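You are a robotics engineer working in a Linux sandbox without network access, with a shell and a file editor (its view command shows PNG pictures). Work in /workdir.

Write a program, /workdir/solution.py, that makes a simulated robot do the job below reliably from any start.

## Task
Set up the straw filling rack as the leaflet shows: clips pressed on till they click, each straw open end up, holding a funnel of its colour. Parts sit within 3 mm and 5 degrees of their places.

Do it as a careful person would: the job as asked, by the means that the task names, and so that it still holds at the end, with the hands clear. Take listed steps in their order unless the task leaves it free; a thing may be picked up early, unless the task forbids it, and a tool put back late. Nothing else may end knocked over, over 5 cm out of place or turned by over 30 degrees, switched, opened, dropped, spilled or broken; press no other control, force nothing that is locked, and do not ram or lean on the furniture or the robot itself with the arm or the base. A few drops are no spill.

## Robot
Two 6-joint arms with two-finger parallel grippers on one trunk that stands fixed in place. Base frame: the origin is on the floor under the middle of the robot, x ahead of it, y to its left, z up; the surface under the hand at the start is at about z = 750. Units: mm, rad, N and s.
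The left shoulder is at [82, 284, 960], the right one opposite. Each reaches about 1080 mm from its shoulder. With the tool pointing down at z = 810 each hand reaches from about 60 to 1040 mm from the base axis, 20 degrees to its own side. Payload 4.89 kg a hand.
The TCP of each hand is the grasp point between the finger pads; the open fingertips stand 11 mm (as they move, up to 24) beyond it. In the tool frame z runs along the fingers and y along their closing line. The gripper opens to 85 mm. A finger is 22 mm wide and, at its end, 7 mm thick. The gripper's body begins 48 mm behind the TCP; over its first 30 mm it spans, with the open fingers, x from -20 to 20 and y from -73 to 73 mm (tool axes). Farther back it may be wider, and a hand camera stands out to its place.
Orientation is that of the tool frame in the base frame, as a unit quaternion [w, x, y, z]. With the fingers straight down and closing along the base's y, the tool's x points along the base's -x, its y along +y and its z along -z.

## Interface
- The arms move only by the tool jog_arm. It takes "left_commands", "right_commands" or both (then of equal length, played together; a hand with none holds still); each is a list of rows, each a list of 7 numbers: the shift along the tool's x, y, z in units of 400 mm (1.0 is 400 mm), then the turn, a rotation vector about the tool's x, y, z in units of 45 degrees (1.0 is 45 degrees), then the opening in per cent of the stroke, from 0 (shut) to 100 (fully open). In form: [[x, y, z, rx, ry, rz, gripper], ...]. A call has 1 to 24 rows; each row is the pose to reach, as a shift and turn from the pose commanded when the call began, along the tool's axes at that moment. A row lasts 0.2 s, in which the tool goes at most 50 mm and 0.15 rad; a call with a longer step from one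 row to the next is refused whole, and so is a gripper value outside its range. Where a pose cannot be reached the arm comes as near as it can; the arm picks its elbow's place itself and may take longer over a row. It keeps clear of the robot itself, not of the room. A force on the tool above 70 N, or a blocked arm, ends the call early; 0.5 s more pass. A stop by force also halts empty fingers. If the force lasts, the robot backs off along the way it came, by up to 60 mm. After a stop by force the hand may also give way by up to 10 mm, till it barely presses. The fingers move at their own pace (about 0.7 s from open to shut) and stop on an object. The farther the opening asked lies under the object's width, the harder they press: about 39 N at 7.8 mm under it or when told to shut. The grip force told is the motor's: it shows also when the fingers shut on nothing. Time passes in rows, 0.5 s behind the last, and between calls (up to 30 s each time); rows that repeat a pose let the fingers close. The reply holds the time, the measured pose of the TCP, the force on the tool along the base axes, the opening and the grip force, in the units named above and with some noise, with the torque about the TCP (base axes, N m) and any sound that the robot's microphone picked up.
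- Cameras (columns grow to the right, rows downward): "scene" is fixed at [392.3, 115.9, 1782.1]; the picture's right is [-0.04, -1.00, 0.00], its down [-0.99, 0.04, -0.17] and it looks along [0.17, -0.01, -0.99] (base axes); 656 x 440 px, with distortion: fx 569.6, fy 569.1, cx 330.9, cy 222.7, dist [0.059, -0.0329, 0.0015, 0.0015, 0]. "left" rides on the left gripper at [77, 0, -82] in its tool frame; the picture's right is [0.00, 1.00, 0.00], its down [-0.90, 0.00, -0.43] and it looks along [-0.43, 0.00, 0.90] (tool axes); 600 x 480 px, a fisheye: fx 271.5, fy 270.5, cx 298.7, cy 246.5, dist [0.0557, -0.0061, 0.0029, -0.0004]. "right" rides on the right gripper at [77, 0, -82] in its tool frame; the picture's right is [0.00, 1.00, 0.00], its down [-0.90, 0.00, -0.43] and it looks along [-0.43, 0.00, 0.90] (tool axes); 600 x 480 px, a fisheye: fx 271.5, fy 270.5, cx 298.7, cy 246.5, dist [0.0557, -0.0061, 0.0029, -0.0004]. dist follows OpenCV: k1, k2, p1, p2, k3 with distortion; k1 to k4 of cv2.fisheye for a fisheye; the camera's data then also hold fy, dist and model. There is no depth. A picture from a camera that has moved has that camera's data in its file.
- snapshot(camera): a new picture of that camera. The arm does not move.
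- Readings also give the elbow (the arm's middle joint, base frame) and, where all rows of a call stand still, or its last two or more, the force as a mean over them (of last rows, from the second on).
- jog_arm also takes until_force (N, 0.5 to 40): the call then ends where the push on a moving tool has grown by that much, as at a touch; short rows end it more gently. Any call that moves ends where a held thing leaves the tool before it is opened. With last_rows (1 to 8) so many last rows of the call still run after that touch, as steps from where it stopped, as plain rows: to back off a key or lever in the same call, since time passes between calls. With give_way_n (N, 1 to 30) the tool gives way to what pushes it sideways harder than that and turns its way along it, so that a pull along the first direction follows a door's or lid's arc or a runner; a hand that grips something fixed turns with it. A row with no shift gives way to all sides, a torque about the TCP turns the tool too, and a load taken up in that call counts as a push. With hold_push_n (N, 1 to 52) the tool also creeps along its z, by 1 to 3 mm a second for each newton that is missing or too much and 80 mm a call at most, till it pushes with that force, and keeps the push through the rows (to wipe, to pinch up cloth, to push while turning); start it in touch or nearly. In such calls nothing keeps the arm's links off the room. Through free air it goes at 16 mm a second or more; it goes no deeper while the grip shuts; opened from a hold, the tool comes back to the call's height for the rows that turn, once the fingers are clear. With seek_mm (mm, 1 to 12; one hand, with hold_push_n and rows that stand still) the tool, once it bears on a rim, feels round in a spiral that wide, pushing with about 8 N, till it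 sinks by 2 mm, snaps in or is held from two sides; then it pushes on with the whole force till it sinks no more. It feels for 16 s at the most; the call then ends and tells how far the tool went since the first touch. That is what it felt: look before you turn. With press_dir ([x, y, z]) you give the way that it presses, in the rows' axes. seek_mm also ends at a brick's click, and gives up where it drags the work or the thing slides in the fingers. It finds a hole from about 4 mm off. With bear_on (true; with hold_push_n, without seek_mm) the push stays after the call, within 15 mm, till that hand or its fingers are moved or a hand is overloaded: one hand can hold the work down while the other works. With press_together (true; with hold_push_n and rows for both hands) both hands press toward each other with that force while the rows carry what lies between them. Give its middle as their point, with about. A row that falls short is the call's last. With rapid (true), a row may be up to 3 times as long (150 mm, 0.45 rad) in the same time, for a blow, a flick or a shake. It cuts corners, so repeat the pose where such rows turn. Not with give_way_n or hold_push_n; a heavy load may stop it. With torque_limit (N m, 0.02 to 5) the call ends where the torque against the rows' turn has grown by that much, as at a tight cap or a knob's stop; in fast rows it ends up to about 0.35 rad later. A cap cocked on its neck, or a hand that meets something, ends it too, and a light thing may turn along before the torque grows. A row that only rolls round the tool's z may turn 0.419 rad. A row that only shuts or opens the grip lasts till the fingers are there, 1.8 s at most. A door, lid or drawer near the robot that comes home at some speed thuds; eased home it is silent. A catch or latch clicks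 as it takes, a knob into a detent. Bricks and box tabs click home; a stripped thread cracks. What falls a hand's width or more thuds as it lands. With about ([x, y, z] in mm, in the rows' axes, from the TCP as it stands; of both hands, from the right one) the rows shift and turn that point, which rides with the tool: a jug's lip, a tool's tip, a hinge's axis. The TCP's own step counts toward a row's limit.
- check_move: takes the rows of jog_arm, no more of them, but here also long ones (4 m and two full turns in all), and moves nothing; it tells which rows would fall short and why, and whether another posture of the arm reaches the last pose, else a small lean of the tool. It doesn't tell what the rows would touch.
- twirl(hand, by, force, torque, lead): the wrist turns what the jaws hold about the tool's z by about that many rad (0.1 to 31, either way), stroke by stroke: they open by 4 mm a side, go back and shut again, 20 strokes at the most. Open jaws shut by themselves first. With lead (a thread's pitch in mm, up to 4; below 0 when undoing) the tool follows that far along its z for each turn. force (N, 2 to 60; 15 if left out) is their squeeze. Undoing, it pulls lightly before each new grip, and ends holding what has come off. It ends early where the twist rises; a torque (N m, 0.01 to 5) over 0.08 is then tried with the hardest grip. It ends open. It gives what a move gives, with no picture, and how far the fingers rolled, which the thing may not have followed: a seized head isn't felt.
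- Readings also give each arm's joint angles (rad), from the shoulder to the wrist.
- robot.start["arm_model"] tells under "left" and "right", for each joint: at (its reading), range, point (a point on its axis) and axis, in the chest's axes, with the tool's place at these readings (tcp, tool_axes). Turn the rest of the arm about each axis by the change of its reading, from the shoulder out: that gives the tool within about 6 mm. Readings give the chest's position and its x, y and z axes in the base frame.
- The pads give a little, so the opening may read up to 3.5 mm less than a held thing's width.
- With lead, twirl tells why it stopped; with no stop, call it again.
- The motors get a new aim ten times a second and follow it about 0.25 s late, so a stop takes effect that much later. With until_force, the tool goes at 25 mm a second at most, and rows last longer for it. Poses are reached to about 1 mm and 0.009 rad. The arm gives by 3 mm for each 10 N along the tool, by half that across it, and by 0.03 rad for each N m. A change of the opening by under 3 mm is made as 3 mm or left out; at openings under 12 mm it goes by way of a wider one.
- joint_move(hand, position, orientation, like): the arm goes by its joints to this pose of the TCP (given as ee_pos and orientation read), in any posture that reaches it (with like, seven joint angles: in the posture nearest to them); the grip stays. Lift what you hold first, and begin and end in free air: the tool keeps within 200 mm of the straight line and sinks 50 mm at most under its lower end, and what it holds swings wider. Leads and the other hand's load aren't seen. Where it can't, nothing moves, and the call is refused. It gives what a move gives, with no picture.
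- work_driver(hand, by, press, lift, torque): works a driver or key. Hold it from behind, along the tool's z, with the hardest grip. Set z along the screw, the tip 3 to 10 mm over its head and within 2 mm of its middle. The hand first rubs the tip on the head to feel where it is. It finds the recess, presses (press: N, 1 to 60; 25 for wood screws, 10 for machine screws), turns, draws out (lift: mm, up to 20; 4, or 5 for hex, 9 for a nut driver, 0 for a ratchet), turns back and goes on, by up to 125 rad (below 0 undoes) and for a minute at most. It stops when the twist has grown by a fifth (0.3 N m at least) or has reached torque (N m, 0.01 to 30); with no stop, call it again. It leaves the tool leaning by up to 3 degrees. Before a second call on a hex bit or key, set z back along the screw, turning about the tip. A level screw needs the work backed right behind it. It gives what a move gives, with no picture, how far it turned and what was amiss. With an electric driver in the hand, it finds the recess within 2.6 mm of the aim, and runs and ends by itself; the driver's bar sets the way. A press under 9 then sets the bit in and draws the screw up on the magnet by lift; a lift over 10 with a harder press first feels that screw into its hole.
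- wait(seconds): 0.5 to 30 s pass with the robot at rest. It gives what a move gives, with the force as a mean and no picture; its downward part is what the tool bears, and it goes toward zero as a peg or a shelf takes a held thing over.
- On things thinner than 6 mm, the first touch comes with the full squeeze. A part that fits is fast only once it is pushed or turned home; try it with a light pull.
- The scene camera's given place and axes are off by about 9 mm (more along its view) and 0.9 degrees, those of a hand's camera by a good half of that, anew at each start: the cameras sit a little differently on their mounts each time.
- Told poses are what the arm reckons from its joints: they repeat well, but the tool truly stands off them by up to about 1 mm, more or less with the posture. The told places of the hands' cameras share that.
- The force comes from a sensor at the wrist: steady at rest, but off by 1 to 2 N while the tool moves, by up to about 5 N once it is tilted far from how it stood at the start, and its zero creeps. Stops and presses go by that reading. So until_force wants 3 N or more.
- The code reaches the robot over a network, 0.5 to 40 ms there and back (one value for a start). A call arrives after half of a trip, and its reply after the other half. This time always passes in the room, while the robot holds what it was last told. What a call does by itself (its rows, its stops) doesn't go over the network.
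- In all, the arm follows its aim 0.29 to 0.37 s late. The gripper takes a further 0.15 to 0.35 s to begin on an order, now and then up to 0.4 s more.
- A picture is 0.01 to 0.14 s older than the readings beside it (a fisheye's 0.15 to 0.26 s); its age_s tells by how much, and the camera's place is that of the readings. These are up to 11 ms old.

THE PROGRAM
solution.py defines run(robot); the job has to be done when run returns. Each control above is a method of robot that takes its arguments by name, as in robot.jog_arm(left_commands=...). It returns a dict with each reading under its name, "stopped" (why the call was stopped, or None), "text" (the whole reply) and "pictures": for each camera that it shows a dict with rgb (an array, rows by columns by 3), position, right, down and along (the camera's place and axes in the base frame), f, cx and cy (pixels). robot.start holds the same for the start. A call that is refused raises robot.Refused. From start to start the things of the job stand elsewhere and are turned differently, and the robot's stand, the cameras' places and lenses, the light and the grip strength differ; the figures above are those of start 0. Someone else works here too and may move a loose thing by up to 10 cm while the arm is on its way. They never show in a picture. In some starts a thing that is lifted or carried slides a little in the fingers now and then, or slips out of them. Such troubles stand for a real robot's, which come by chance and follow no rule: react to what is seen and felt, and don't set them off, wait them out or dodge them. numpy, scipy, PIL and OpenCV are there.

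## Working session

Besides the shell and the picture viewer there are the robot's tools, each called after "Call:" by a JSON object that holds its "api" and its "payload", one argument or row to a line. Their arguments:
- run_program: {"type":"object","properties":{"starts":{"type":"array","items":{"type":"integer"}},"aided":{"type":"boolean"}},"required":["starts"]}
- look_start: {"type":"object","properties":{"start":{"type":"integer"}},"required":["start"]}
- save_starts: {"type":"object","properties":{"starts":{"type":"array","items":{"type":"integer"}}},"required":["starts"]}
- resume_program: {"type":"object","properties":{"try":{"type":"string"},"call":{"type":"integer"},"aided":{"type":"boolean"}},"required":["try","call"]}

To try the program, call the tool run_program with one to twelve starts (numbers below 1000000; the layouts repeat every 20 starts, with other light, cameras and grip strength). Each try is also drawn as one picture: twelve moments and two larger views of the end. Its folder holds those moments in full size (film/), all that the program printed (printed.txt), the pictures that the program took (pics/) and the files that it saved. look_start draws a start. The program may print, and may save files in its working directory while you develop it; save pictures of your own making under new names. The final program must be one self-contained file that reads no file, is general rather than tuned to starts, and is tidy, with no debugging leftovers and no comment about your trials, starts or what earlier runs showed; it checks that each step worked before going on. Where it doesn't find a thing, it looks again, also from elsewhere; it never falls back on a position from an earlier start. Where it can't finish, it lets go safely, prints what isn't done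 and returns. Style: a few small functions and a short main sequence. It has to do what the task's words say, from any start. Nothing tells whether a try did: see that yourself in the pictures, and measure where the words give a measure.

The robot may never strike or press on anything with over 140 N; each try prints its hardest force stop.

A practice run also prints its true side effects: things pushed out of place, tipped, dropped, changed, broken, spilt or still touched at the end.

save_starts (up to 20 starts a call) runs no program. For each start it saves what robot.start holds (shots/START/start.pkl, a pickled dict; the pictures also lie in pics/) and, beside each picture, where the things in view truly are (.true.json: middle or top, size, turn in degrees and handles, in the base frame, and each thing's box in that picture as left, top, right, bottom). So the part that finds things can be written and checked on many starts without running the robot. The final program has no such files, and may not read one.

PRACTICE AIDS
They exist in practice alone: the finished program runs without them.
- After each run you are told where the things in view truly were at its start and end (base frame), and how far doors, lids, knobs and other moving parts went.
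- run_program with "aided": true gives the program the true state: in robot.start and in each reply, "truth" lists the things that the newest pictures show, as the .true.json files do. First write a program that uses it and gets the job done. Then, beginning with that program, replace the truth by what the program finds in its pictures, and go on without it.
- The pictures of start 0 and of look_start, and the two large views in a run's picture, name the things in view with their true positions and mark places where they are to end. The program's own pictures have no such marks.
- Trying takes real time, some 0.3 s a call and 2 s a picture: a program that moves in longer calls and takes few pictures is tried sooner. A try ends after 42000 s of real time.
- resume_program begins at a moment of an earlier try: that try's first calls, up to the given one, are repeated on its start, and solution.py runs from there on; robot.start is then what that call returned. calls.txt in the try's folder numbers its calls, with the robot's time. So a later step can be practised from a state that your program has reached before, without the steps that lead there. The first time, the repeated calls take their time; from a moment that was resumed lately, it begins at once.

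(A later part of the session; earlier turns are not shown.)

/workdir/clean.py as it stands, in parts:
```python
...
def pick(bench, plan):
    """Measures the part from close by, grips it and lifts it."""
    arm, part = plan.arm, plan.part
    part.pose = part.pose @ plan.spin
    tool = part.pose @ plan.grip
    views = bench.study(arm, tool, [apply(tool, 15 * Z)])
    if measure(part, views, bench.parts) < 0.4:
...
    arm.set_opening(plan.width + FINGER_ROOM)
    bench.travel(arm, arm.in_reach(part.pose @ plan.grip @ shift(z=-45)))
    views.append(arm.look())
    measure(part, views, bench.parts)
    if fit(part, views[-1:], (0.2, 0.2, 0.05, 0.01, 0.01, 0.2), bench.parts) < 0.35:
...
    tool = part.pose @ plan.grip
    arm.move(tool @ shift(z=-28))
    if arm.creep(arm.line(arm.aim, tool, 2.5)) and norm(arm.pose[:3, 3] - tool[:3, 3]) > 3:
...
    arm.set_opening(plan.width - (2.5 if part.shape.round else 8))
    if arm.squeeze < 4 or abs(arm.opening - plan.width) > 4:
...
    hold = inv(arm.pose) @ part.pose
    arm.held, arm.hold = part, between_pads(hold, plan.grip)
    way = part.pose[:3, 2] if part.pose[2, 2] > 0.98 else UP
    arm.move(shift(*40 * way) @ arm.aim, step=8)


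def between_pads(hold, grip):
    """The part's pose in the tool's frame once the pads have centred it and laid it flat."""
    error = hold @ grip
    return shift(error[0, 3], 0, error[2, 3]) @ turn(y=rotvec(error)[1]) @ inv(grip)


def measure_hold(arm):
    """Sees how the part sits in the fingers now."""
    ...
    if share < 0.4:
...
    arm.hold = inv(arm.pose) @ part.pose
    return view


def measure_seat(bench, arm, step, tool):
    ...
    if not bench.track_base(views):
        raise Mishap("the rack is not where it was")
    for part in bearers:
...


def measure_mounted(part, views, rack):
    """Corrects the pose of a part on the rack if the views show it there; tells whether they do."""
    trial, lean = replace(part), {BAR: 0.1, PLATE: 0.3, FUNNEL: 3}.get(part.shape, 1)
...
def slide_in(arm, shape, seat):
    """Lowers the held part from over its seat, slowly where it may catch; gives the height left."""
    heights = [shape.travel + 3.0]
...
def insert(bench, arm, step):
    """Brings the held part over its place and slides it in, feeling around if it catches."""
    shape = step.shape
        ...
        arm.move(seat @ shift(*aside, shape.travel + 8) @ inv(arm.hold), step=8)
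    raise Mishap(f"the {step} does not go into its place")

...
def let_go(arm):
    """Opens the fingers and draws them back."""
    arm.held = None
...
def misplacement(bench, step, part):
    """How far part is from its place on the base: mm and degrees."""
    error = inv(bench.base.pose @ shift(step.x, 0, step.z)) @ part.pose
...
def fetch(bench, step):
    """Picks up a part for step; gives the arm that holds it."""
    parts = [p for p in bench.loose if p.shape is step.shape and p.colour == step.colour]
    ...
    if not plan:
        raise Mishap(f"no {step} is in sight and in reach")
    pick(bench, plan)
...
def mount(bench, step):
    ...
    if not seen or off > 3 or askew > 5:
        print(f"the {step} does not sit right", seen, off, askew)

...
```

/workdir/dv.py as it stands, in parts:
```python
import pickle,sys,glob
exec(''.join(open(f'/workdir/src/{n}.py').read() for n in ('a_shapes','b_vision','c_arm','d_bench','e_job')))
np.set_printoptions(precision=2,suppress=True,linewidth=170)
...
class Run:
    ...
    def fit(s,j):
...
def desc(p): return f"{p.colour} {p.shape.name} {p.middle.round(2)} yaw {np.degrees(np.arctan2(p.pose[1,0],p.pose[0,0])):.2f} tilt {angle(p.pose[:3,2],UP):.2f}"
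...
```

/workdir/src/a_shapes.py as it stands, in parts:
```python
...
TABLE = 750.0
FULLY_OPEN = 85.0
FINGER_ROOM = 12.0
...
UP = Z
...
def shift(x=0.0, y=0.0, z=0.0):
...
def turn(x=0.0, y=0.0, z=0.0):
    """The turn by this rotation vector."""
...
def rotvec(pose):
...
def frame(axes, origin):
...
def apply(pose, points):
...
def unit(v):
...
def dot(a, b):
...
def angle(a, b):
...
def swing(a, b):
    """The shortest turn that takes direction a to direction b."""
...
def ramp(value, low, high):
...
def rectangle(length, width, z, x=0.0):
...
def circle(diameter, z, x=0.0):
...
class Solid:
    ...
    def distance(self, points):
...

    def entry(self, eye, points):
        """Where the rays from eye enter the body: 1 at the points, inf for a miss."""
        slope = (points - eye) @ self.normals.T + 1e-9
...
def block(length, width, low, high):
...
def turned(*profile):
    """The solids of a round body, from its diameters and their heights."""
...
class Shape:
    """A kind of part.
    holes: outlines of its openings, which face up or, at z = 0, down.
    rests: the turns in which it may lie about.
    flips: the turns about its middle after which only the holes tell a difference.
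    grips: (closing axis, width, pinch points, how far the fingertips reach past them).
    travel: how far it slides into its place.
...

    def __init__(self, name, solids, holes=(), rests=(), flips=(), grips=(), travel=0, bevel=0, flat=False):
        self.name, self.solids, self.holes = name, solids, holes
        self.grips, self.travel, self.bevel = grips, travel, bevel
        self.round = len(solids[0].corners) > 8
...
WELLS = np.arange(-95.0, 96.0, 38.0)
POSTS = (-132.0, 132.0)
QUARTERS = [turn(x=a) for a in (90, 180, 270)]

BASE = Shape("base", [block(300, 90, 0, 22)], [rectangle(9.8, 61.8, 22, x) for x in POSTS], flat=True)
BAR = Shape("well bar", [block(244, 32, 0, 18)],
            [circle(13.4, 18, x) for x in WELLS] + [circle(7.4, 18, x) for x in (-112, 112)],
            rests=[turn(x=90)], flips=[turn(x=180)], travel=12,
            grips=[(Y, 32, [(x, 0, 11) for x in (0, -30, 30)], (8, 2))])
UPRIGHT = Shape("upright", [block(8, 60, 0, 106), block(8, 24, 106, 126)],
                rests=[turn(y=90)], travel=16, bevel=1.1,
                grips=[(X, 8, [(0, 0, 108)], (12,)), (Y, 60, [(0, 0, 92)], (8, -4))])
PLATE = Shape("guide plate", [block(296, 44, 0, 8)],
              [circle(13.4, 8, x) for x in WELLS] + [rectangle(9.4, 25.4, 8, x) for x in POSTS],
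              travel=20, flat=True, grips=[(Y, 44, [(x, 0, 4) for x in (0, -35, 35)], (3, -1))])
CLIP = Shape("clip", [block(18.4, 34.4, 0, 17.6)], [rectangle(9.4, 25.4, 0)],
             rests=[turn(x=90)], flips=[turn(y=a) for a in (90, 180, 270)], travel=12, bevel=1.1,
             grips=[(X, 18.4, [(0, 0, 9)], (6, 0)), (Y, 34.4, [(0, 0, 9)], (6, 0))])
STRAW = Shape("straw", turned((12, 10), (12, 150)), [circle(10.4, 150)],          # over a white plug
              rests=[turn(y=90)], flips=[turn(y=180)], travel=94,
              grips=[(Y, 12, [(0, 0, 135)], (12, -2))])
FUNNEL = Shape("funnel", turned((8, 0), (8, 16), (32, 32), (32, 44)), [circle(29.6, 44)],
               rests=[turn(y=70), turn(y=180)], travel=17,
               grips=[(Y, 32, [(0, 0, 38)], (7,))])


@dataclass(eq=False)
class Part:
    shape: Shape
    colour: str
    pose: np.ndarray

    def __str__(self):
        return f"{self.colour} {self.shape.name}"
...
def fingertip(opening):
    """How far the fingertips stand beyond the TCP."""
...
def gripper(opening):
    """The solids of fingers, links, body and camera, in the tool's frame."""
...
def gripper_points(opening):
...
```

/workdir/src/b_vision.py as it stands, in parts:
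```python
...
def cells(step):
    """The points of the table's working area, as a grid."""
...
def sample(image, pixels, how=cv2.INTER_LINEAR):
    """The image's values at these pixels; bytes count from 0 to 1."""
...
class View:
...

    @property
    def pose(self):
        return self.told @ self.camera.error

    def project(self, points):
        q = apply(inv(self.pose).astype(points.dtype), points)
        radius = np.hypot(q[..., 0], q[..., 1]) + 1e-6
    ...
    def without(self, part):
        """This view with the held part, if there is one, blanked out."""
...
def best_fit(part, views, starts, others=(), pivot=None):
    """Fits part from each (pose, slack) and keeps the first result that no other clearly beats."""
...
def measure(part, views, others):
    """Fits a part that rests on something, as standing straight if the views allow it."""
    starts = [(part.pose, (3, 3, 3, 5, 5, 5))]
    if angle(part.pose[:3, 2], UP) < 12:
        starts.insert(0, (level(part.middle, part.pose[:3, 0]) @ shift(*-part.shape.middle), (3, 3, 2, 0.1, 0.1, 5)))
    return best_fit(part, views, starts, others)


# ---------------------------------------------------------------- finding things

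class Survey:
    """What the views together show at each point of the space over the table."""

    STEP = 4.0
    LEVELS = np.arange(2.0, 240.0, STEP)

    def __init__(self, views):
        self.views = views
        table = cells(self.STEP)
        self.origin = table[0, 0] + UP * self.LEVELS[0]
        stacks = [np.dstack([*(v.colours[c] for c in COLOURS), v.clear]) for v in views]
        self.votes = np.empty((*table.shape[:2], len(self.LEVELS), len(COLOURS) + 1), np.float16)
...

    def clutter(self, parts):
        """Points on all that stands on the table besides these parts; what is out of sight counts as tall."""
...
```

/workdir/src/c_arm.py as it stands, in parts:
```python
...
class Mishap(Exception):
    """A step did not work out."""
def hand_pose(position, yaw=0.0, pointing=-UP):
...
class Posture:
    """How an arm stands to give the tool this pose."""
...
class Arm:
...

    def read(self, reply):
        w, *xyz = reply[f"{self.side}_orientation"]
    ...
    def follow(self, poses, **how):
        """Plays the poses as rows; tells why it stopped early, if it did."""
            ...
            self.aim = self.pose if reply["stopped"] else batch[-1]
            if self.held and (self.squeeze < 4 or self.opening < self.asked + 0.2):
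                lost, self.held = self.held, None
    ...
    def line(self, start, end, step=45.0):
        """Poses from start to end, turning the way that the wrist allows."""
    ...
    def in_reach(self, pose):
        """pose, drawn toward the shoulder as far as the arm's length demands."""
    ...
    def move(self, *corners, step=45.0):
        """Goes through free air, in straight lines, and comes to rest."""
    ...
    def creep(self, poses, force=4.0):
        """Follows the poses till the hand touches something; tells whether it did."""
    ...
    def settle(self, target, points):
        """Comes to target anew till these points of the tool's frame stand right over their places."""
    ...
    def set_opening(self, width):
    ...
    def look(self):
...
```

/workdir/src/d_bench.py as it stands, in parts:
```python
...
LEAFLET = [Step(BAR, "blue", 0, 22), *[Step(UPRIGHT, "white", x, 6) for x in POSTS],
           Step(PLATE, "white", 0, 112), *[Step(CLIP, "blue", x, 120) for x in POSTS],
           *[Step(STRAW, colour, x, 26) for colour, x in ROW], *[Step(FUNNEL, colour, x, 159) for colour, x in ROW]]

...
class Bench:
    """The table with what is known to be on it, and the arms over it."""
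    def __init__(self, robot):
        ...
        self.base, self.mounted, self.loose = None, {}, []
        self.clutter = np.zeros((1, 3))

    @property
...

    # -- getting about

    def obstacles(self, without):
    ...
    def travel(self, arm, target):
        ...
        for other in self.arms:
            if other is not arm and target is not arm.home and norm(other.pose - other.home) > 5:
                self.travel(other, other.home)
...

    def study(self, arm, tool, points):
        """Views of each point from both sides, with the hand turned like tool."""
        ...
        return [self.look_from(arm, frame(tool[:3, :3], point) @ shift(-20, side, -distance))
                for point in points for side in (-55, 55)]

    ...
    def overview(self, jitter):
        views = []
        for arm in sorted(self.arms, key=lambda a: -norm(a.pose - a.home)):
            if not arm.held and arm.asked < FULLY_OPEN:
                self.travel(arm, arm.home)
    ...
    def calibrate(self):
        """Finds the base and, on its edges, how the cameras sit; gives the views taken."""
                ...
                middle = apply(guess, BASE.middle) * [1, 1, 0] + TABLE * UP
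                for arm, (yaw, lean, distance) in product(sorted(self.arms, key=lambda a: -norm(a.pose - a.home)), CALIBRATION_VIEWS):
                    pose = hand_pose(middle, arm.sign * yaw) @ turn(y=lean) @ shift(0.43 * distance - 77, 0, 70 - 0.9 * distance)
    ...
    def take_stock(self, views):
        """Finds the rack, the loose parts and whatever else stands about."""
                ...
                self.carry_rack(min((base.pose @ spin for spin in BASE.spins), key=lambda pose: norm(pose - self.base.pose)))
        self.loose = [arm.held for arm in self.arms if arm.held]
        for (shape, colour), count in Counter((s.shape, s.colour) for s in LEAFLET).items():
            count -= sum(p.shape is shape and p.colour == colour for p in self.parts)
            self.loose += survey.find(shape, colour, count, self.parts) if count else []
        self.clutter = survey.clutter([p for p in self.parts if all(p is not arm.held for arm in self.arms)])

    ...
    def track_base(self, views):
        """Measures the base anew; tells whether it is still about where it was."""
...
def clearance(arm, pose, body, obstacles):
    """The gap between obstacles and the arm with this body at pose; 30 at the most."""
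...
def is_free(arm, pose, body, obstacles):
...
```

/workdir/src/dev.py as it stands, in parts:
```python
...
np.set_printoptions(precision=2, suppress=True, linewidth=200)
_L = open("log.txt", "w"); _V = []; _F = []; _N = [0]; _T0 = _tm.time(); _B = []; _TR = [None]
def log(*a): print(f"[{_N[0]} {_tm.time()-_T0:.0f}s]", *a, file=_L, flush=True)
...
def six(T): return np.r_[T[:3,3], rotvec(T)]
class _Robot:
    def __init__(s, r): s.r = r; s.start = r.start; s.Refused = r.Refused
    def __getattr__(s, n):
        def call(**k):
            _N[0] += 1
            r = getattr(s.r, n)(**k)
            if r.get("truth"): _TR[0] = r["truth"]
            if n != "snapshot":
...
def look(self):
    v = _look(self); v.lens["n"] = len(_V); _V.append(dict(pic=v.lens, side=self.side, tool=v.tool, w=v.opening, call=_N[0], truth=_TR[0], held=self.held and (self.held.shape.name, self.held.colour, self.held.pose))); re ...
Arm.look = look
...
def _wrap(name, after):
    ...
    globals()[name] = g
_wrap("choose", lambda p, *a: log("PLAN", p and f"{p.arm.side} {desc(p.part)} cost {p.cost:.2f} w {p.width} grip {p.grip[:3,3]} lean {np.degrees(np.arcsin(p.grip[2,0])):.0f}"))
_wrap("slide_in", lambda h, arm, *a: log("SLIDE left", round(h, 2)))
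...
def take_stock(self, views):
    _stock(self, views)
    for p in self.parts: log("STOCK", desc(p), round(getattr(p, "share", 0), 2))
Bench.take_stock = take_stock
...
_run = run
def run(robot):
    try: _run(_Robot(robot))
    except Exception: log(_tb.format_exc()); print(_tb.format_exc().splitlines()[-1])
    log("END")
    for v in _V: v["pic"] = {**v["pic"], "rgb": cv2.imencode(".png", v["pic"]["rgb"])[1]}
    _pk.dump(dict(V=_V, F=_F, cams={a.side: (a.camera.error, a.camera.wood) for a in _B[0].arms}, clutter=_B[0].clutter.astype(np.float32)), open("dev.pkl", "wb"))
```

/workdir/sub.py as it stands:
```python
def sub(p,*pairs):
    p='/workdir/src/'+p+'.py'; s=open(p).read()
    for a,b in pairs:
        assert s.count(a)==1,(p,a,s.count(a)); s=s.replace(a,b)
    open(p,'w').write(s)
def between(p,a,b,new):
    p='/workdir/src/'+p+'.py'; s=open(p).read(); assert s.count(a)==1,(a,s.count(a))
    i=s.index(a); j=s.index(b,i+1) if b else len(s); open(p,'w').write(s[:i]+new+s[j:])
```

```bash
cd /workdir && cp -r src src_016 && cat > src/e_job.py <<'E'


# ---------------------------------------------------------------- planning

@dataclass
class Plan:
    """Which arm takes a part by what grip, and the part's poses as it is taken and put."""
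    cost: float
    arm: Arm = None
    width: float = None
    grip: np.ndarray = None
    start: np.ndarray = None
    goal: np.ndarray = None


@lru_cache(None)
def grips(shape):
    """The ways to hold shape, the plainest first: cost, width and the tool's pose in the part's frame."""
    ways, skin = [], shape.skin[::len(shape.skin) // 700 + 1]
    for lean, (rank, (closing, width, pinches, depths)) in product(sorted(range(-168, 181, 12), key=abs), enumerate(shape.grips)):
        pointing, solids = -Y if closing is Z else -Z, gripper(width + 7)
        for (order, pinch), depth in product(enumerate(pinches), depths):
            grip = (frame(np.c_[np.cross(closing, pointing), closing, pointing], pinch)
                    @ turn(y=lean) @ shift(z=depth - fingertip(width)))
            if min(solid.distance(apply(inv(grip), skin)).min() for solid in solids) > 3:
                hidden = ramp(-apply(inv(grip), shape.feet)[:, 0].max(), 0, 80)
                ways.append((0.3 * (rank + order) + (depths[0] - depth) / 5 + hidden, width, grip))
    return ways


def spun(shape, pose, cost=0.0):
    """The poses that leave a part of this shape the same, each with that cost."""
    return [(cost, pose @ spin) for spin in shape.spins]


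def best_pose(arm, options, grip, width, rise, obstacles, limit=np.inf):
    """Of the (cost, pose) options for a part, the one where the hand has it easiest, if that costs less than limit."""
    tools = np.array([pose for _, pose in options]) @ grip
    tilts, body = np.arccos(np.clip(-tools[:, 2, 2], -1, 1)), gripper_points(round(width + FINGER_ROOM))
    costs = np.array([cost for cost, _ in options]) + tilts + tilts ** 2 + 3 * abs(tools[:, 2, 1])
    lowest = tools[:, 2, 3] + (tools[:, 2, :3] @ np.r_[body, gripper_points(round(width))].T).min(1)
    costs[(tilts > 1.4) | (lowest < TABLE + 1.5)] = np.inf
    best = np.inf, None
    for i in np.argsort(costs):
        if costs[i] >= min(best[0], limit):
            break
        postures = [Posture(arm, shift(z=up) @ tools[i]) for up in (0, rise)]
        cost = costs[i] + abs(postures[0].roll) / 500 + ramp(postures[1].spare, 200, 0) ** 2 / 2
        if all(posture.possible for posture in postures) and cost < min(best[0], limit):
            gap = min(clearance(arm, shift(z=up) @ tools[i] @ shift(z=-back), body, obstacles)
                      for back, up in ((0, 0), (25, 0), (45, 25), (45, 70)))
            cost += 3 * ramp(gap, 20, 2) ** 2
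            if gap > 2 and cost < min(best[0], limit):
                best = cost, options[i][1]
    return best


def choose(bench, part, goals):
    """The best plan for bringing part to one of the (cost, pose) goals."""
    shape, obstacles, best = part.shape, bench.obstacles(part), Plan(np.inf)
    for (cost, width, grip), arm in product(grips(shape), bench.arms):
        taking, start = best_pose(arm, spun(shape, part.pose), grip, width, shape.travel + 30, obstacles, best.cost - cost)
        if taking < np.inf:
            putting, goal = best_pose(arm, goals, grip, width, shape.travel + 25, obstacles, best.cost - cost - taking)
            if putting < np.inf:
                best = Plan(cost + taking + putting, arm, width, grip, start, goal)
    return best


# ---------------------------------------------------------------- picking

def inspect(bench, part):
    """Looks at part from four sides, to see which way round it lies."""
    axis = min(part.pose[:3, :3].T, key=lambda v: abs(v[2]))
    arm, yaw = bench.arm_for(part.middle), np.degrees(np.arctan2(axis[1], axis[0])) % 90
    views = [view for a in (yaw, yaw - 90) for view in bench.study(arm, hand_pose(part.middle, a), [part.middle], aside=115)]
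    if measure(part, views, bench.parts) < 0.35:
        raise Mishap(f"the {part} is not where it was")
    part.pose = max((part.pose @ flip for flip in part.shape.flips),
                    key=lambda pose: mark_contrast(replace(part, pose=pose), views, bench.rack))
    measure(part, views, bench.parts)


def pick(bench, part, plan):
    """Measures the part from close by, grips it and lifts it."""
    arm, part.pose = plan.arm, plan.start
    views = bench.study(arm, part.pose @ plan.grip, [apply(part.pose @ plan.grip, 15 * Z)])
    if measure(part, views, bench.parts) < 0.4:
        raise Mishap(f"the {part} is not where it was")
    arm.set_opening(plan.width + FINGER_ROOM)
    bench.travel(arm, arm.in_reach(part.pose @ plan.grip @ shift(z=-45)))
    views.append(arm.look())
    measure(part, views, bench.parts)
    if fit(part, views[-1:], (0.2, 0.2, 0.05, 0.01, 0.01, 0.2), bench.parts) < 0.35:
        raise Mishap(f"the {part} has been moved")
    tool = part.pose @ plan.grip
    arm.move(tool @ shift(z=-28))
    if arm.creep(arm.line(arm.aim, tool, 2.5)) and norm(arm.pose[:3, 3] - tool[:3, 3]) > 3:
        raise Mishap(f"the fingers met something on the way to the {part}")
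    arm.set_opening(plan.width - (2.5 if part.shape.round else 8))
    if arm.squeeze < 4 or abs(arm.opening - plan.width) > 4:
        raise Mishap(f"the fingers missed the {part}")
    arm.held, arm.hold = part, between_pads(inv(arm.pose) @ part.pose, plan.grip)
    arm.move(*[shift(*move) @ arm.aim for move in bench.way_out(part)], step=8)


def between_pads(hold, grip):
    """The part's pose in the tool's frame once the pads have centred it and laid it flat."""
    error = hold @ grip
    return shift(error[0, 3], 0, error[2, 3]) @ turn(y=rotvec(error)[1]) @ inv(grip)


def measure_hold(arm):
    """Sees how the part sits in the fingers now; gives the view taken."""
    part, view, pivot = arm.held, arm.look(), arm.pose @ shift(z=15)
    starts = [(part.pose, (0.4, 0.3, 0.3, 0.15, 0.3, 0.2))]
    starts += [(shift(z=-sunk) @ pivot @ turn(y=swung) @ inv(pivot) @ part.pose, (4, 0.3, 4, 0.5, 6, 0.5))
               for sunk, swung in product((0, 6), (0, -5, 5, -11, 11))]
    if best_fit(part, [view], starts, pivot=pivot) < 0.4:
        raise Mishap(f"the {part} has shifted in the fingers")
    arm.hold = inv(arm.pose) @ part.pose
    return view.without(part)


def fetch(bench, step):
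    """Picks up a part for step; gives the arm that holds it."""
    parts = [p for p in bench.loose if p.shape is step.shape and p.colour == step.colour]
    if not parts:
        raise Mishap(f"no {step} is in sight")
    seats = spun(step.shape, bench.seat(step)[0])
    part = min(parts, key=lambda p: (not bench.on_rack(p), choose(bench, p, seats).cost))
    if len(part.shape.flips) > 1 and not (part.shape is STRAW and part.stands):
        inspect(bench, part)
    plan = choose(bench, part, seats)
    if plan.arm:
        measure_seat(bench, plan.arm, step, plan.goal @ plan.grip)
        pick(bench, part, plan)
        return plan.arm
    plan = choose(bench, part, resting_places(bench, part))
    if not plan.arm:
        raise Mishap(f"the fingers cannot get at the {part}")
    pick(bench, part, plan)
    measure_hold(plan.arm)
    raise Mishap(f"the {part} has to be laid down and gripped anew")


# ---------------------------------------------------------------- placing

def measure_seat(bench, arm, step, tool):
    """Measures the rack around step's place, with the hand upright but turned like tool; gives the views taken."""
    seat, bearers = bench.seat(step)
    views = bench.study(arm, swing(tool[:3, 2], -UP) @ tool, apply(seat, step.shape.feet + Z * step.shape.travel))
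    if not bench.track_base(views):
        raise Mishap("the rack is not where it was")
    for part in bearers:
        measure_mounted(part, views, bench.rack)
    return views


def measure_mounted(part, views, rack):
    """Corrects the pose of a part on the rack if the views show it there; tells whether they do."""
    trial, lean = replace(part), {BAR: 0.1, PLATE: 0.3, FUNNEL: 3}.get(part.shape, 1)
    seen = fit(trial, views, (1, 1, 1, lean, lean, 0.7), [p for p in rack if p is not part], reaches=(8, 4, 2.5, 1.5)) > 0.45
    if seen:
        part.pose = trial.pose
    return seen


def slide_in(arm, shape, seat):
    """Lowers the held part from over its seat, slowly where it may catch; gives the height left."""
    heights = [shape.travel + 3.0]
    while heights[-1] > -4:
        heights.append(heights[-1] - (0.8 if any(-4 < heights[-1] - h < 6 for h in (0, 14, shape.travel)) else 3.5))
    tools = [seat @ shift(z=h) @ inv(arm.hold) for h in heights]
    arm.settle(tools[0], apply(arm.hold, shape.feet))
    arm.creep(tools[1:])
    return (inv(seat) @ arm.held.pose)[2, 3]


def handiest(bench, arm, options):
    """The pose among options in which the held part is best put down."""
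    _, pose = best_pose(arm, options, inv(arm.hold), arm.opening, arm.held.shape.travel + 12, bench.obstacles(arm.held))
    if pose is None:
        raise Mishap(f"the {arm.held} cannot be put down as it is held")
    return pose


def insert(bench, arm, step):
    """Brings the held part over its place and slides it in, feeling around if it catches."""
    shape = step.shape
    measure_hold(arm)
    seat = handiest(bench, arm, spun(shape, bench.seat(step)[0]))
    bench.travel(arm, arm.in_reach(seat @ shift(z=shape.travel + 35) @ inv(arm.hold)))
    entry = np.zeros(2)
    at_entry = True
    for attempt in range(12):
        measure_hold(arm)
        aside = turn(z=137.5 * attempt)[:2, 0] * 0.6 * np.sqrt(attempt)
        entry, lean = (aside, 0 * aside) if at_entry else (entry, 1.5 * aside)
        aim = (handiest(bench, arm, [(0, seat)]) @ shift(*entry, shape.travel)
               @ swing(Z, np.r_[lean, shape.travel]) @ shift(z=-shape.travel))
        above = aim @ shift(z=shape.travel + 8) @ inv(arm.hold)
        arm.move(above, step=8)
        height = slide_in(arm, shape, aim)
        if height < (6 if shape is CLIP else 3):
            return
        at_entry = height > shape.travel - 30
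        arm.move(above, step=8)
    raise Mishap(f"the {step} does not go into its place")


def press_home(bench, clip):
    """Pushes the clip down with the closed fingertips till it clicks."""
    arm, across = bench.arm_for(clip.top), bench.base.pose[:3, 1]
    touch = hand_pose(clip.top + UP * fingertip(0), np.degrees(np.arctan(across[1] / across[0])))
    bench.travel(arm, shift(z=25) @ touch)
    arm.set_opening(0)
    if not arm.creep(arm.line(arm.aim, shift(z=-5) @ touch, 1.6)):
        raise Mishap(f"the {clip} is not on its tab")
    for force in (15, 25, 35, 44, 52, 52):
        arm.follow([arm.aim] * 10, hold_push_n=force)
        if "snap" in arm.text or "click" in arm.text:
            break
    else:
        print(f"the {clip} was pressed hard, but no click was heard")
    arm.follow([shift(z=height) @ arm.aim for height in (5, 10, 20, 35, 50, 50, 50)])
    arm.set_opening(FULLY_OPEN)


def let_go(arm):
    """Opens the fingers and draws them back."""
    arm.held = None
    if arm.squeeze > 2:
        arm.set_opening(arm.opening + FINGER_ROOM)
    arm.move(arm.in_reach(arm.aim @ shift(z=-40)), step=10)


def resting_places(bench, part):
    """The (cost, pose) options for laying part on a free spot of the table; upright is best."""
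    shape, spot, options = part.shape, bench.free_spot(part), []
    for (rank, rest), yaw, fall in product(enumerate([*shape.rests, *shape.flips[1:], part.pose]), range(0, 360, 45), (0, 8)):
        pose = turn(z=yaw) @ frame(rest[:3, :3], 0 * Z) @ shift(*-shape.middle)
        pose = shift(*spot + UP * (fall - apply(pose, shape.corners)[:, 2].min())) @ pose
        options += spun(shape, pose, 4 * rank + 1.5 * fall)[::6 if shape.round else 1]
    return options


def set_down(bench, arm):
    """Lays the held part on a free spot of the table."""
    tool = handiest(bench, arm, resting_places(bench, arm.held)) @ inv(arm.hold)
    bench.travel(arm, shift(z=35) @ tool)
    arm.creep(arm.line(arm.aim, shift(z=-3) @ tool, 1.2))
    let_go(arm)


def misplacement(bench, step, part):
    """How far part is from its place on the base: mm and degrees."""
    error = inv(bench.base.pose @ shift(step.x, 0, step.z)) @ part.pose
    askew = 0 if step.shape.round else angle(abs(error[:3, 0]), X)
    return norm(apply(error, step.shape.middle) - step.shape.middle), max(angle(error[:3, 2], Z), askew)


def is_seated(bench, step):
    """Looks whether step's part sits in its place; it counts as mounted only then."""
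    part = bench.mounted[step] = Part(step.shape, step.colour, bench.seat(step)[0])
    seated, arm = False, bench.arm_for(part.top)
    try:
        seen = measure_mounted(part, measure_seat(bench, arm, step, arm.aim), bench.rack)
        off, askew = misplacement(bench, step, part)
        seated = seen and off < 3 and askew < 5
    finally:
        if not seated:
            del bench.mounted[step]
    return seated


# ---------------------------------------------------------------- the job

def free_hands(bench):
    """Lays down what is held and draws back a hand that is down among the things."""
    for arm in bench.arms:
        if arm.held:
            set_down(bench, arm)
        elif not is_free(arm, arm.pose, arm.body(), bench.obstacles(None)):
            let_go(arm)


def recover(bench, step):
    """Frees the hands and looks at everything anew, step's place too."""
    free_hands(bench)
    bench.mounted.pop(step, None)
    views = bench.overview(jitter=True)
    bench.take_stock(views)
    if is_seated(bench, step):
        bench.take_stock(views)


def mount(bench, step):
    """Puts step's part in its place, unless it is there, and checks that it sits right."""
    if step not in bench.mounted:
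        arm = fetch(bench, step)
        insert(bench, arm, step)
        bench.loose.remove(arm.held)
        bench.mounted[step] = arm.held
        let_go(arm)
    if step.shape is CLIP:
        press_home(bench, bench.mounted[step])
    if not is_seated(bench, step):
        raise Mishap(f"the {step} does not sit right")


def complete(bench, step):
    """Does step, starting over after each mishap; tells whether it got done."""
    for attempt in range(8):
        try:
            if attempt:
                recover(bench, step)
            mount(bench, step)
            return True
        except Mishap as mishap:
            print(mishap)
    return False


def run(robot):
    bench = Bench(robot)
    last_look = [step for step in LEAFLET if step.shape is FUNNEL]
    try:
        bench.take_stock(bench.calibrate())
        for step in LEAFLET + last_look:
            if not complete(bench, step):
                break
        free_hands(bench)
        for arm in bench.arms:
            bench.travel(arm, arm.home)
    except Mishap as mishap:
        print(mishap)
    missing = [str(step) for step in LEAFLET if step not in bench.mounted]
    print("Not in place: " + ", ".join(missing) if missing else "The rack is set up.")
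E
python3 - <<'E'
from sub import *
sub('a_shapes',
('''    flips: the turns about its middle after which only the holes tell a difference.
''','''    flips: the turns about its middle after which only the marks tell a difference.
    marks: (a light point, a dark point near it, the way that both face).
'''),
("    rests: the turns in which it may lie about.","    rests: the turns in which it may lie about, the handiest first."),
("flips=(), grips=(), travel=0, bevel=0, flat=False):\n        self.name, self.solids, self.holes = name, solids, holes\n","flips=(), marks=(), grips=(), travel=0, bevel=0, flat=False):\n        self.name, self.solids, self.marks = name, solids, np.array(marks)\n"),
('''    def entry(self, eye, points):
        back =''','''    @property
    def stands(self):
        return angle(self.pose[:3, 2], UP) < 12

    def entry(self, eye, points):
        back ='''))
between('a_shapes','QUARTERS =','@dataclass(eq=False)','''
BASE = Shape("base", [block(300, 90, 0, 22)], [rectangle(9.8, 61.8, 22, x) for x in POSTS], flat=True)
BAR = Shape("well bar", [block(244, 32, 0, 18)],
            [circle(13.4, 18, x) for x in WELLS] + [circle(7.4, 18, x) for x in (-112, 112)],
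            rests=[turn(y=90), turn(x=90)], flips=[turn(x=180)], travel=12,
            marks=[((x + 19, 0, 18), (x, 0, 18), Z) for x in WELLS[:-1]],
            grips=[(Y, 32, [(x, 0, 11) for x in (0, -30, 30, -105, 105)], (8, 2, -2)),
                   (Z, 18, [(x, 0, 9) for x in (0, -105, 105)], (4,))])
UPRIGHT = Shape("upright", [block(8, 60, 0, 106), block(8, 24, 106, 126)],
                rests=[turn(y=90), turn(x=90)], travel=16, bevel=1.1,
                grips=[(X, 8, [(0, 0, 108), (0, 0, 53), (0, 0, 15)], (12,)),
                       (Y, 60, [(0, 0, 92), (0, 0, 53), (0, 0, 15)], (8, 0, -3, -6))])
PLATE = Shape("guide plate", [block(296, 44, 0, 8)],
              [circle(13.4, 8, x) for x in WELLS] + [rectangle(9.4, 25.4, 8, x) for x in POSTS],
              travel=20, flat=True, grips=[(Y, 44, [(x, 0, 4) for x in (0, -35, 35)], (3, 1, -1))])
CLIP = Shape("clip", [block(18.4, 34.4, 0, 17.6)], [rectangle(9.4, 25.4, 0)],
             rests=[turn(x=90)], flips=[turn(y=a) for a in (90, 270, 180)], travel=12, bevel=1.1,
             marks=[((x, y, 0), (x / 3, y, 0), -Z) for x, y in product((-6.8, 6.8), (-6, 0, 6))],
             grips=[(axis, width, [(0, 0, 9)], (6, 0, -3)) for axis, width in ((X, 18.4), (Y, 34.4), (Z, 17.6))])
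STRAW = Shape("straw", turned((12, 10), (12, 150)), [circle(10.4, 150)],          # over a white plug
              rests=[turn(y=90)], flips=[turn(y=180)], travel=94,
              marks=[((0, 0, 5), (0, 0, 155), side) for side in (X, Y, -X, -Y)],
              grips=[(Y, 12, [(0, 0, z) for z in (135, 115, 80, 50, 20)], (12, 3, 0, -2))])
FUNNEL = Shape("funnel", turned((8, 0), (8, 16), (32, 32), (32, 44)), [circle(29.6, 44)],
               rests=[turn(y=a) for a in (70, 95, 180)], travel=17,
               grips=[(Y, 32, [(0, 0, 38)], (7, 2)), (Y, 8, [(0, 0, 4)], (6,))])


''')
sub('b_vision',("    if angle(part.pose[:3, 2], UP) < 12:\n","    if part.stands:\n"),
('''    return best_fit(part, views, starts, others)
''','''    return best_fit(part, views, starts, others)


def mark_contrast(part, views, others):
    """How clearly the views show part's marks. Marks out of sight are likelier than missing ones, most of all underneath."""
    light, dark, facing = np.moveaxis(part.shape.marks @ part.pose[:3, :3].T, 1, 0)
    points, contrasts = np.stack([light, dark]) + part.pose[:3, 3], []
    for view in views:
        eye, pixels = view.pose[:3, 3], view.project(points)
        seen = (dot(facing, unit(eye - points[1])) > 0.3) & (sample(view.clear, pixels).min(0) > 0.9)
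        for other in others:
            seen &= other.entry(eye, points[1]) > 0.99
        blue = np.log(sample(view.rgb, pixels)[..., 2] + 0.03)
        contrasts += list((blue[0] - blue[1])[seen])
    return np.percentile(contrasts, 70) if contrasts else 0.15 - 0.02 * facing[:, 2].mean()
'''),
('''    def clutter(self, parts):''','''    def spots(self):
        """Points of the table that lie well away from its edges."""
        inland = ndimage.distance_transform_edt(np.pad(self.in_the_open, 1))[1:-1, 1:-1] * self.STEP > 110
        return cells(self.STEP)[::5, ::5][inland[::5, ::5]]

    def clutter(self, parts):'''))
sub('c_arm',('''(self.squeeze < 4 or self.opening < self.asked + 0.2):''','''(self.squeeze < 4 or self.opening < self.asked + 0.2 or "left the tool" in self.text):'''))
sub('d_bench',("        self.clutter = np.zeros((1, 3))\n","        self.clutter, self.spots = np.zeros((1, 3)), None\n"),
("colour, x, 159)","colour, x, 158.3)"),
('''    # -- getting about
''','''    def on_rack(self, part):
        return (abs(apply(inv(self.base.pose) @ part.pose, part.shape.skin)[:, :2]) < (150, 30)).all(1).any()

    def free_spot(self, part):
        """A point of the table with room around it, in easy reach and near to part."""
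        points = self.obstacles(part).data
        room = cKDTree(points[points[:, 2] > TABLE + 8, :2]).query(self.spots[:, :2])[0]
        remote = np.maximum(0, abs(self.spots[:, :2] - (600, 0)) - (140, 330)).sum(1)
        return self.spots[np.argmax(np.minimum(room, 170) - 0.5 * remote - 0.05 * norm(self.spots - part.middle, axis=1))]

    # -- getting about

    def arm_for(self, point):
        """The arm to work over point: the one that is out already, unless the other reaches it much better."""
        over = hand_pose(point + 90 * UP)
        return max(self.arms, key=lambda arm: min(Posture(arm, over).spare, 60) + 30 * arm.is_out)

    def way_out(self, part):
        """The shifts that take part out of its holder, from under the guide plate, or just up."""
        across, height = apply(inv(self.base.pose) @ part.pose, part.shape.corners).T[1:]
        if self.on_rack(part) and height.max() < 100 and any(p.shape is PLATE for p in self.rack):
            side = np.sign(across.mean())
            return [12 * UP, 12 * UP + side * (45 - (side * across).min()) * self.base.pose[:3, 1]]
        return [max(40, part.shape.travel + 10) * part.pose[:3, 2] if part.stands else 40 * UP]
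'''),
("if other is not arm and target is not arm.home and norm(other.pose - other.home) > 5:","if other is not arm and target is not arm.home and other.is_out:"),
("        for arm in sorted(self.arms, key=lambda a: -norm(a.pose - a.home)):\n            if not arm.held and arm.asked","        for arm in sorted(self.arms, key=lambda a: not a.is_out):\n            if arm.asked"),
("product(sorted(self.arms, key=lambda a: -norm(a.pose - a.home)),","product(sorted(self.arms, key=lambda a: not a.is_out),"),
("def study(self, arm, tool, points):","def study(self, arm, tool, points, aside=55):"),
("for side in (-55, 55)]","for side in (-aside, aside)]"),
("        self.loose = [arm.held for arm in self.arms if arm.held]\n","        self.loose = []\n"),
("        self.clutter = survey.clutter([p for p in self.parts if all(p is not arm.held for arm in self.arms)])","        self.clutter, self.spots = survey.clutter(self.parts), survey.spots()"),
)
sub('c_arm',('''    def read(self, reply):''','''    @property
    def is_out(self):
        return norm(self.pose - self.home) > 5

    def read(self, reply):'''))
sub('dev',('''_wrap("choose", lambda p, *a: log("PLAN", p and f"{p.arm.side} {desc(p.part)} cost {p.cost:.2f} w {p.width} grip {p.grip[:3,3]} lean {np.degrees(np.arcsin(p.grip[2,0])):.0f}"))''',
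'''_pick = pick
def pick(b, part, p):
    log("PLAN", f"{p.arm.side} {desc(part)} cost {p.cost:.2f} w {p.width} tip {apply(p.grip, Z*fingertip(p.width)).round()} lean {np.degrees(np.arctan2(p.grip[2,0], -p.grip[2,2])):.0f} tilts {[round(angle((q@p.grip)[:3,2],-UP)) for q in (p.start,p.goal)]}")
    _pick(b, part, p)
    if _DROP and _RNG.random() < _DROP.get(part.shape.name, 0) and _STEP[0] not in _DROPPED:
        _DROPPED.add(_STEP[0]); _ARMED[0] = _RNG.uniform(0.1, 1)
_wrap("mark_contrast", lambda r, p, *a: log("MARK", p, f"tilt {angle(p.pose[:3,2],UP):.0f}", round(float(r), 2)))
_complete = complete
def complete(b, step):
    _STEP[0] = step
    if _DROP and step.shape is FUNNEL and not any(s.shape is STRAW and s.x == step.x for s in b.mounted) or step in _FAILED: return True
    if _complete(b, step): return True
    log("MISHAP GIVEUP"); _FAILED.add(step); free_hands(b); return bool(_DROP) and step.shape in (CLIP, STRAW, FUNNEL)'''),
('''class _Robot:''','''_DROP = {}
_ARMED = [None]; _STEP = [None]; _DROPPED = set(); _FAILED = set(); _RNG = None
class _Robot:'''),
('''            r = getattr(s.r, n)(**k)
''','''            key = next((a for a in k if "commands" in a), None); drop = _ARMED[0] is not None and key and len(k) == 1
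            if drop:
                i = int(_ARMED[0] * (len(k[key]) - 1)); _ARMED[0] = None
                k[key] = k[key][:i] + [row[:6] + [min(100, row[6] + 22)] for row in (k[key][i:] + k[key][-1:] * 3)[:3]]
            r = getattr(s.r, n)(**k)
            if drop: r = {**r, "stopped": "injected", "text": r["text"] + "\\nINJECTED left the tool"}
'''),
('''    try: _run(_Robot(robot))''','''    global _RNG
    _RNG = np.random.default_rng(int(abs(sum(robot.start["left_ee_pos"])) * 10))
    try: _run(_Robot(robot))'''),
('''dict(pic=v.lens, side''','''dict(pic={**v.lens, "rgb": cv2.imencode(".png", v.lens["rgb"])[1]}, side'''),
('''    for v in _V: v["pic"] = {**v["pic"], "rgb": cv2.imencode(".png", v["pic"]["rgb"])[1]}
''',''),
('log("END")','import resource; log("END", resource.getrusage(resource.RUSAGE_SELF).ru_maxrss // 1000, "MB")'),
('''    for p in self.parts: log("STOCK"''','''    _S.append(dict(views=[v.lens["n"] for v in views], rack=[(p.shape.name, p.colour, p.pose) for p in self.rack], steps=[LEAFLET.index(s) for s in self.mounted], loose=[(p.shape.name, p.colour, p.pose) for p in self.loose], clutter=self.clutter.astype(np.float16), spots=self.spots, call=_N[0]))
    for p in self.loose: log("STOCK"'''),
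("_V = []; _F = []","_V = []; _S = []; _F = []"),("dict(V=_V, F=_F,","dict(V=_V, F=_F, S=_S,"),
)
E
cat > t21.py <<'E'
from dv import *
import time,resource
class FR:
    start={f'{s}_{k}':v for s,y in (('left',430),('right',-430)) for k,v in dict(orientation=[0,0,1,0],ee_pos=[360,y,1160],grip_width=85,gripper_force=0,ft_force=[0,0,0]).items()}
def pdesc(p): return p.arm and f"{p.arm.side} cost {p.cost:.2f} w {p.width} tip {apply(p.grip, Z*fingertip(p.width)).round()} lean {np.degrees(np.arctan2(p.grip[2,0], -p.grip[2,2])):.0f} tilts {[round(angle((q@p.grip)[:3,2],-UP)) for q in (p.start,p.goal)]} goal tilt {angle(p.goal[:3,2],UP):.0f}"
if __name__=='__main__':
    R=Run('16_22'); b=Bench(FR); b.base=R.fit(1)[0]; t=time.time()
    b.take_stock([R.view(i) for i in range(22)]); print(time.time()-t,len(b.loose),resource.getrusage(0).ru_maxrss//1000)
    for step in LEAFLET:
        t=time.time(); seats=spun(step.shape,b.seat(step)[0])
        pl=[(choose(b,p,seats),p) for p in b.loose if p.shape is step.shape and p.colour==step.colour]; p,part=min(pl,key=lambda a:a[0].cost)
        print(step,pdesc(p),'%.0fs'%(time.time()-t))
        if step.x in (0,132,95):
          for rest in [*step.shape.rests[1:],*step.shape.flips[1:]]:
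            T=turn(z=35)@frame(rest[:3,:3],0*Z); q=Part(step.shape,step.colour,shift(480,-250,750-apply(T,step.shape.corners)[:,2].min())@T); t=time.time()
            p=choose(b,q,seats); print('    tilt %.0f'%angle(T[:3,2],UP),pdesc(p) or 'VIA '+str(pdesc(choose(b,q,resting_places(b,q)))),'%.0fs'%(time.time()-t))
        b.loose.remove(part); part.pose=b.seat(step)[0]; b.mounted[step]=part
    print(b.free_spot(part))
E
python3 t21.py
```

```text
76.46357011795044 18 413
blue well bar left cost 3.64 w 32 tip [ 0.  0. 13.] lean 0 tilts [1, 0] goal tilt 0 22s
    tilt 90 right cost 6.26 w 32 tip [0. 0. 9.] lean -12 tilts [78, 12] goal tilt 0 24s
    tilt 90 VIA right cost 7.39 w 18 tip [ 3. -3.  9.] lean 180 tilts [48, 42] goal tilt 90 1s
    tilt 180 VIA right cost 8.77 w 32 tip [-0.  0. 13.] lean 168 tilts [12, 78] goal tilt 90 2s
white upright left cost 0.64 w 8 tip [ 0.  0. 96.] lean 0 tilts [0, 0] goal tilt 0 2s
white upright left cost 1.95 w 60 tip [ 0.  0. 84.] lean 0 tilts [0, 0] goal tilt 0 1s
    tilt 90 VIA right cost 5.91 w 60 tip [-3.  0. 93.] lean -72 tilts [18, 72] goal tilt 0 3s
    tilt 90 right cost 5.06 w 8 tip [  0. -10. 102.] lean -60 tilts [30, 60] goal tilt 0 0s
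white guide plate left cost 3.85 w 44 tip [-35.   0.   1.] lean 0 tilts [1, 0] goal tilt 0 2s
blue clip right cost 4.10 w 18.4 tip [0. 0. 9.] lean -12 tilts [11, 12] goal tilt 0 4s
blue clip right cost 6.98 w 18.4 tip [ 0. -2. 11.] lean 36 tilts [36, 36] goal tilt 0 0s
    tilt 90 right cost 7.31 w 18.4 tip [ 0.  2. 11.] lean -48 tilts [42, 48] goal tilt 0 1s
    tilt 90 right cost 7.05 w 34.4 tip [-2.  0. 11.] lean -36 tilts [54, 36] goal tilt 0 2s
    tilt 90 right cost 7.13 w 34.4 tip [-2.  0. 11.] lean -36 tilts [54, 36] goal tilt 0 2s
    tilt 180 VIA right cost 8.35 w 18.4 tip [0. 0. 9.] lean 144 tilts [36, 54] goal tilt 90 1s
red straw left cost 0.56 w 12 tip [  0.   0. 123.] lean 0 tilts [0, 0] goal tilt 0 4s
red straw left cost 0.64 w 12 tip [  0.   0. 123.] lean 0 tilts [0, 0] goal tilt 0 1s
yellow straw left cost 0.32 w 12 tip [  0.   0. 123.] lean 0 tilts [0, 0] goal tilt 0 8s
yellow straw left cost 2.69 w 12 tip [  0.   0. 123.] lean 0 tilts [0, 0] goal tilt 0 8s
green straw left cost 0.38 w 12 tip [  0.   0. 123.] lean 0 tilts [0, 0] goal tilt 0 4s
green straw left cost 2.03 w 12 tip [  0.   0. 123.] lean 0 tilts [0, 0] goal tilt 0 3s
    tilt 90 right cost 6.11 w 12 tip [  0.   0. 135.] lean -72 tilts [18, 72] goal tilt 0 5s
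    tilt 180 VIA right cost 8.91 w 12 tip [-0.  0. 62.] lean 180 tilts [0, 0] goal tilt 180 28s
red funnel left cost 0.15 w 32 tip [ 0.  0. 31.] lean 0 tilts [1, 0] goal tilt 0 3s
red funnel left cost 0.74 w 32 tip [ 0.  0. 31.] lean 0 tilts [1, 0] goal tilt 0 1s
yellow funnel right cost 0.75 w 32 tip [ 0.  0. 31.] lean 0 tilts [1, 0] goal tilt 0 2s
yellow funnel right cost 1.52 w 32 tip [ 1.  0. 31.] lean -12 tilts [12, 12] goal tilt 0 1s
green funnel left cost 0.29 w 32 tip [ 0.  0. 31.] lean 0 tilts [1, 0] goal tilt 0 1s
green funnel right cost 0.31 w 32 tip [ 0.  0. 31.] lean 0 tilts [1, 0] goal tilt 0 1s
    tilt 70 right cost 2.18 w 32 tip [ 4.  0. 32.] lean -36 tilts [34, 36] goal tilt 0 1s
    tilt 95 right cost 3.23 w 32 tip [ 5.  0. 33.] lean -48 tilts [47, 48] goal tilt 0 1s
    tilt 180 VIA right cost 10.91 w 8 tip [4. 0. 8.] lean -132 tilts [48, 37] goal tilt 95 2s
[480.   0. 750.]
```

```bash
cd /workdir && sed -i 's|(depths\[0\] - depth) / 5 + hidden|(depths[0] - depth) / 3 + hidden|' src/e_job.py && cat > t22.py <<'E'
from t21 import *
R=Run('16_22'); b=Bench(FR); b.base=R.fit(1)[0]; b.clutter=R.D['clutter']
for s in LEAFLET[:2]: b.mounted[s]=Part(s.shape,s.colour,b.seat(s)[0])
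ob=b.obstacles(None); seat=b.seat(LEAFLET[2])[0]
for c,w,g in grips(UPRIGHT):
    lean=np.degrees(np.arctan2(g[2,0],-g[2,2]))
    if w==60 and abs(abs(lean)-54)<7 and abs(apply(g,Z*(fingertip(w)+6))[2]-92)<.1:
        for sp in UPRIGHT.spins:
            T=seat@sp@g; print(round(lean),T[:3,2].round(1),[(Posture(a,T).possible,round(Posture(a,T).spare),round(Posture(a,T).roll),round(clearance(a,T,gripper_points(72),ob))) for a in b.arms])
E
python3 t22.py
```

```text
-48 [-0.  -0.7 -0.7] [(np.True_, 224, 75, 30), (np.True_, 25, 135, 30)]
-48 [ 0.   0.7 -0.7] [(np.False_, -22, -138, 3), (np.True_, 253, -82, 3)]
48 [ 0.   0.7 -0.7] [(np.False_, -22, 42, 30), (np.True_, 253, 98, 30)]
48 [-0.  -0.7 -0.7] [(np.True_, 224, -105, 30), (np.True_, 25, -45, 30)]
-60 [-0.  -0.9 -0.5] [(np.True_, 236, 76, -12), (np.False_, -9, 145, 17)]
-60 [ 0.   0.9 -0.5] [(np.False_, -57, -147, 2), (np.True_, 265, -85, 2)]
60 [ 0.   0.9 -0.5] [(np.False_, -57, 33, 29), (np.True_, 265, 95, 29)]
60 [-0.  -0.9 -0.5] [(np.True_, 236, -104, -12), (np.False_, -9, -35, 30)]
```

```bash
cd /workdir && sed -i 's|(8, 0, -3, -6))|(8, 0, -4, -7))|' src/a_shapes.py && cat > build.sh <<'E'
#!/bin/sh
cd /workdir
cat src/a_shapes.py src/b_vision.py src/c_arm.py src/d_bench.py src/e_job.py > clean.py
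if [ "$1" = dev ]; then cat clean.py src/dev.py | sed "s/^_DROP = {}/_DROP = {$2}/" > solution.py; else cp clean.py solution.py; fi
python3 -c "import ast;ast.parse(open('/workdir/solution.py').read())" && wc -l solution.py
E
./build.sh dev '"well bar":.5,"upright":.4,"guide plate":.5,"clip":.7,"straw":.4,"funnel":.4'
```

```text
1373 solution.py
```

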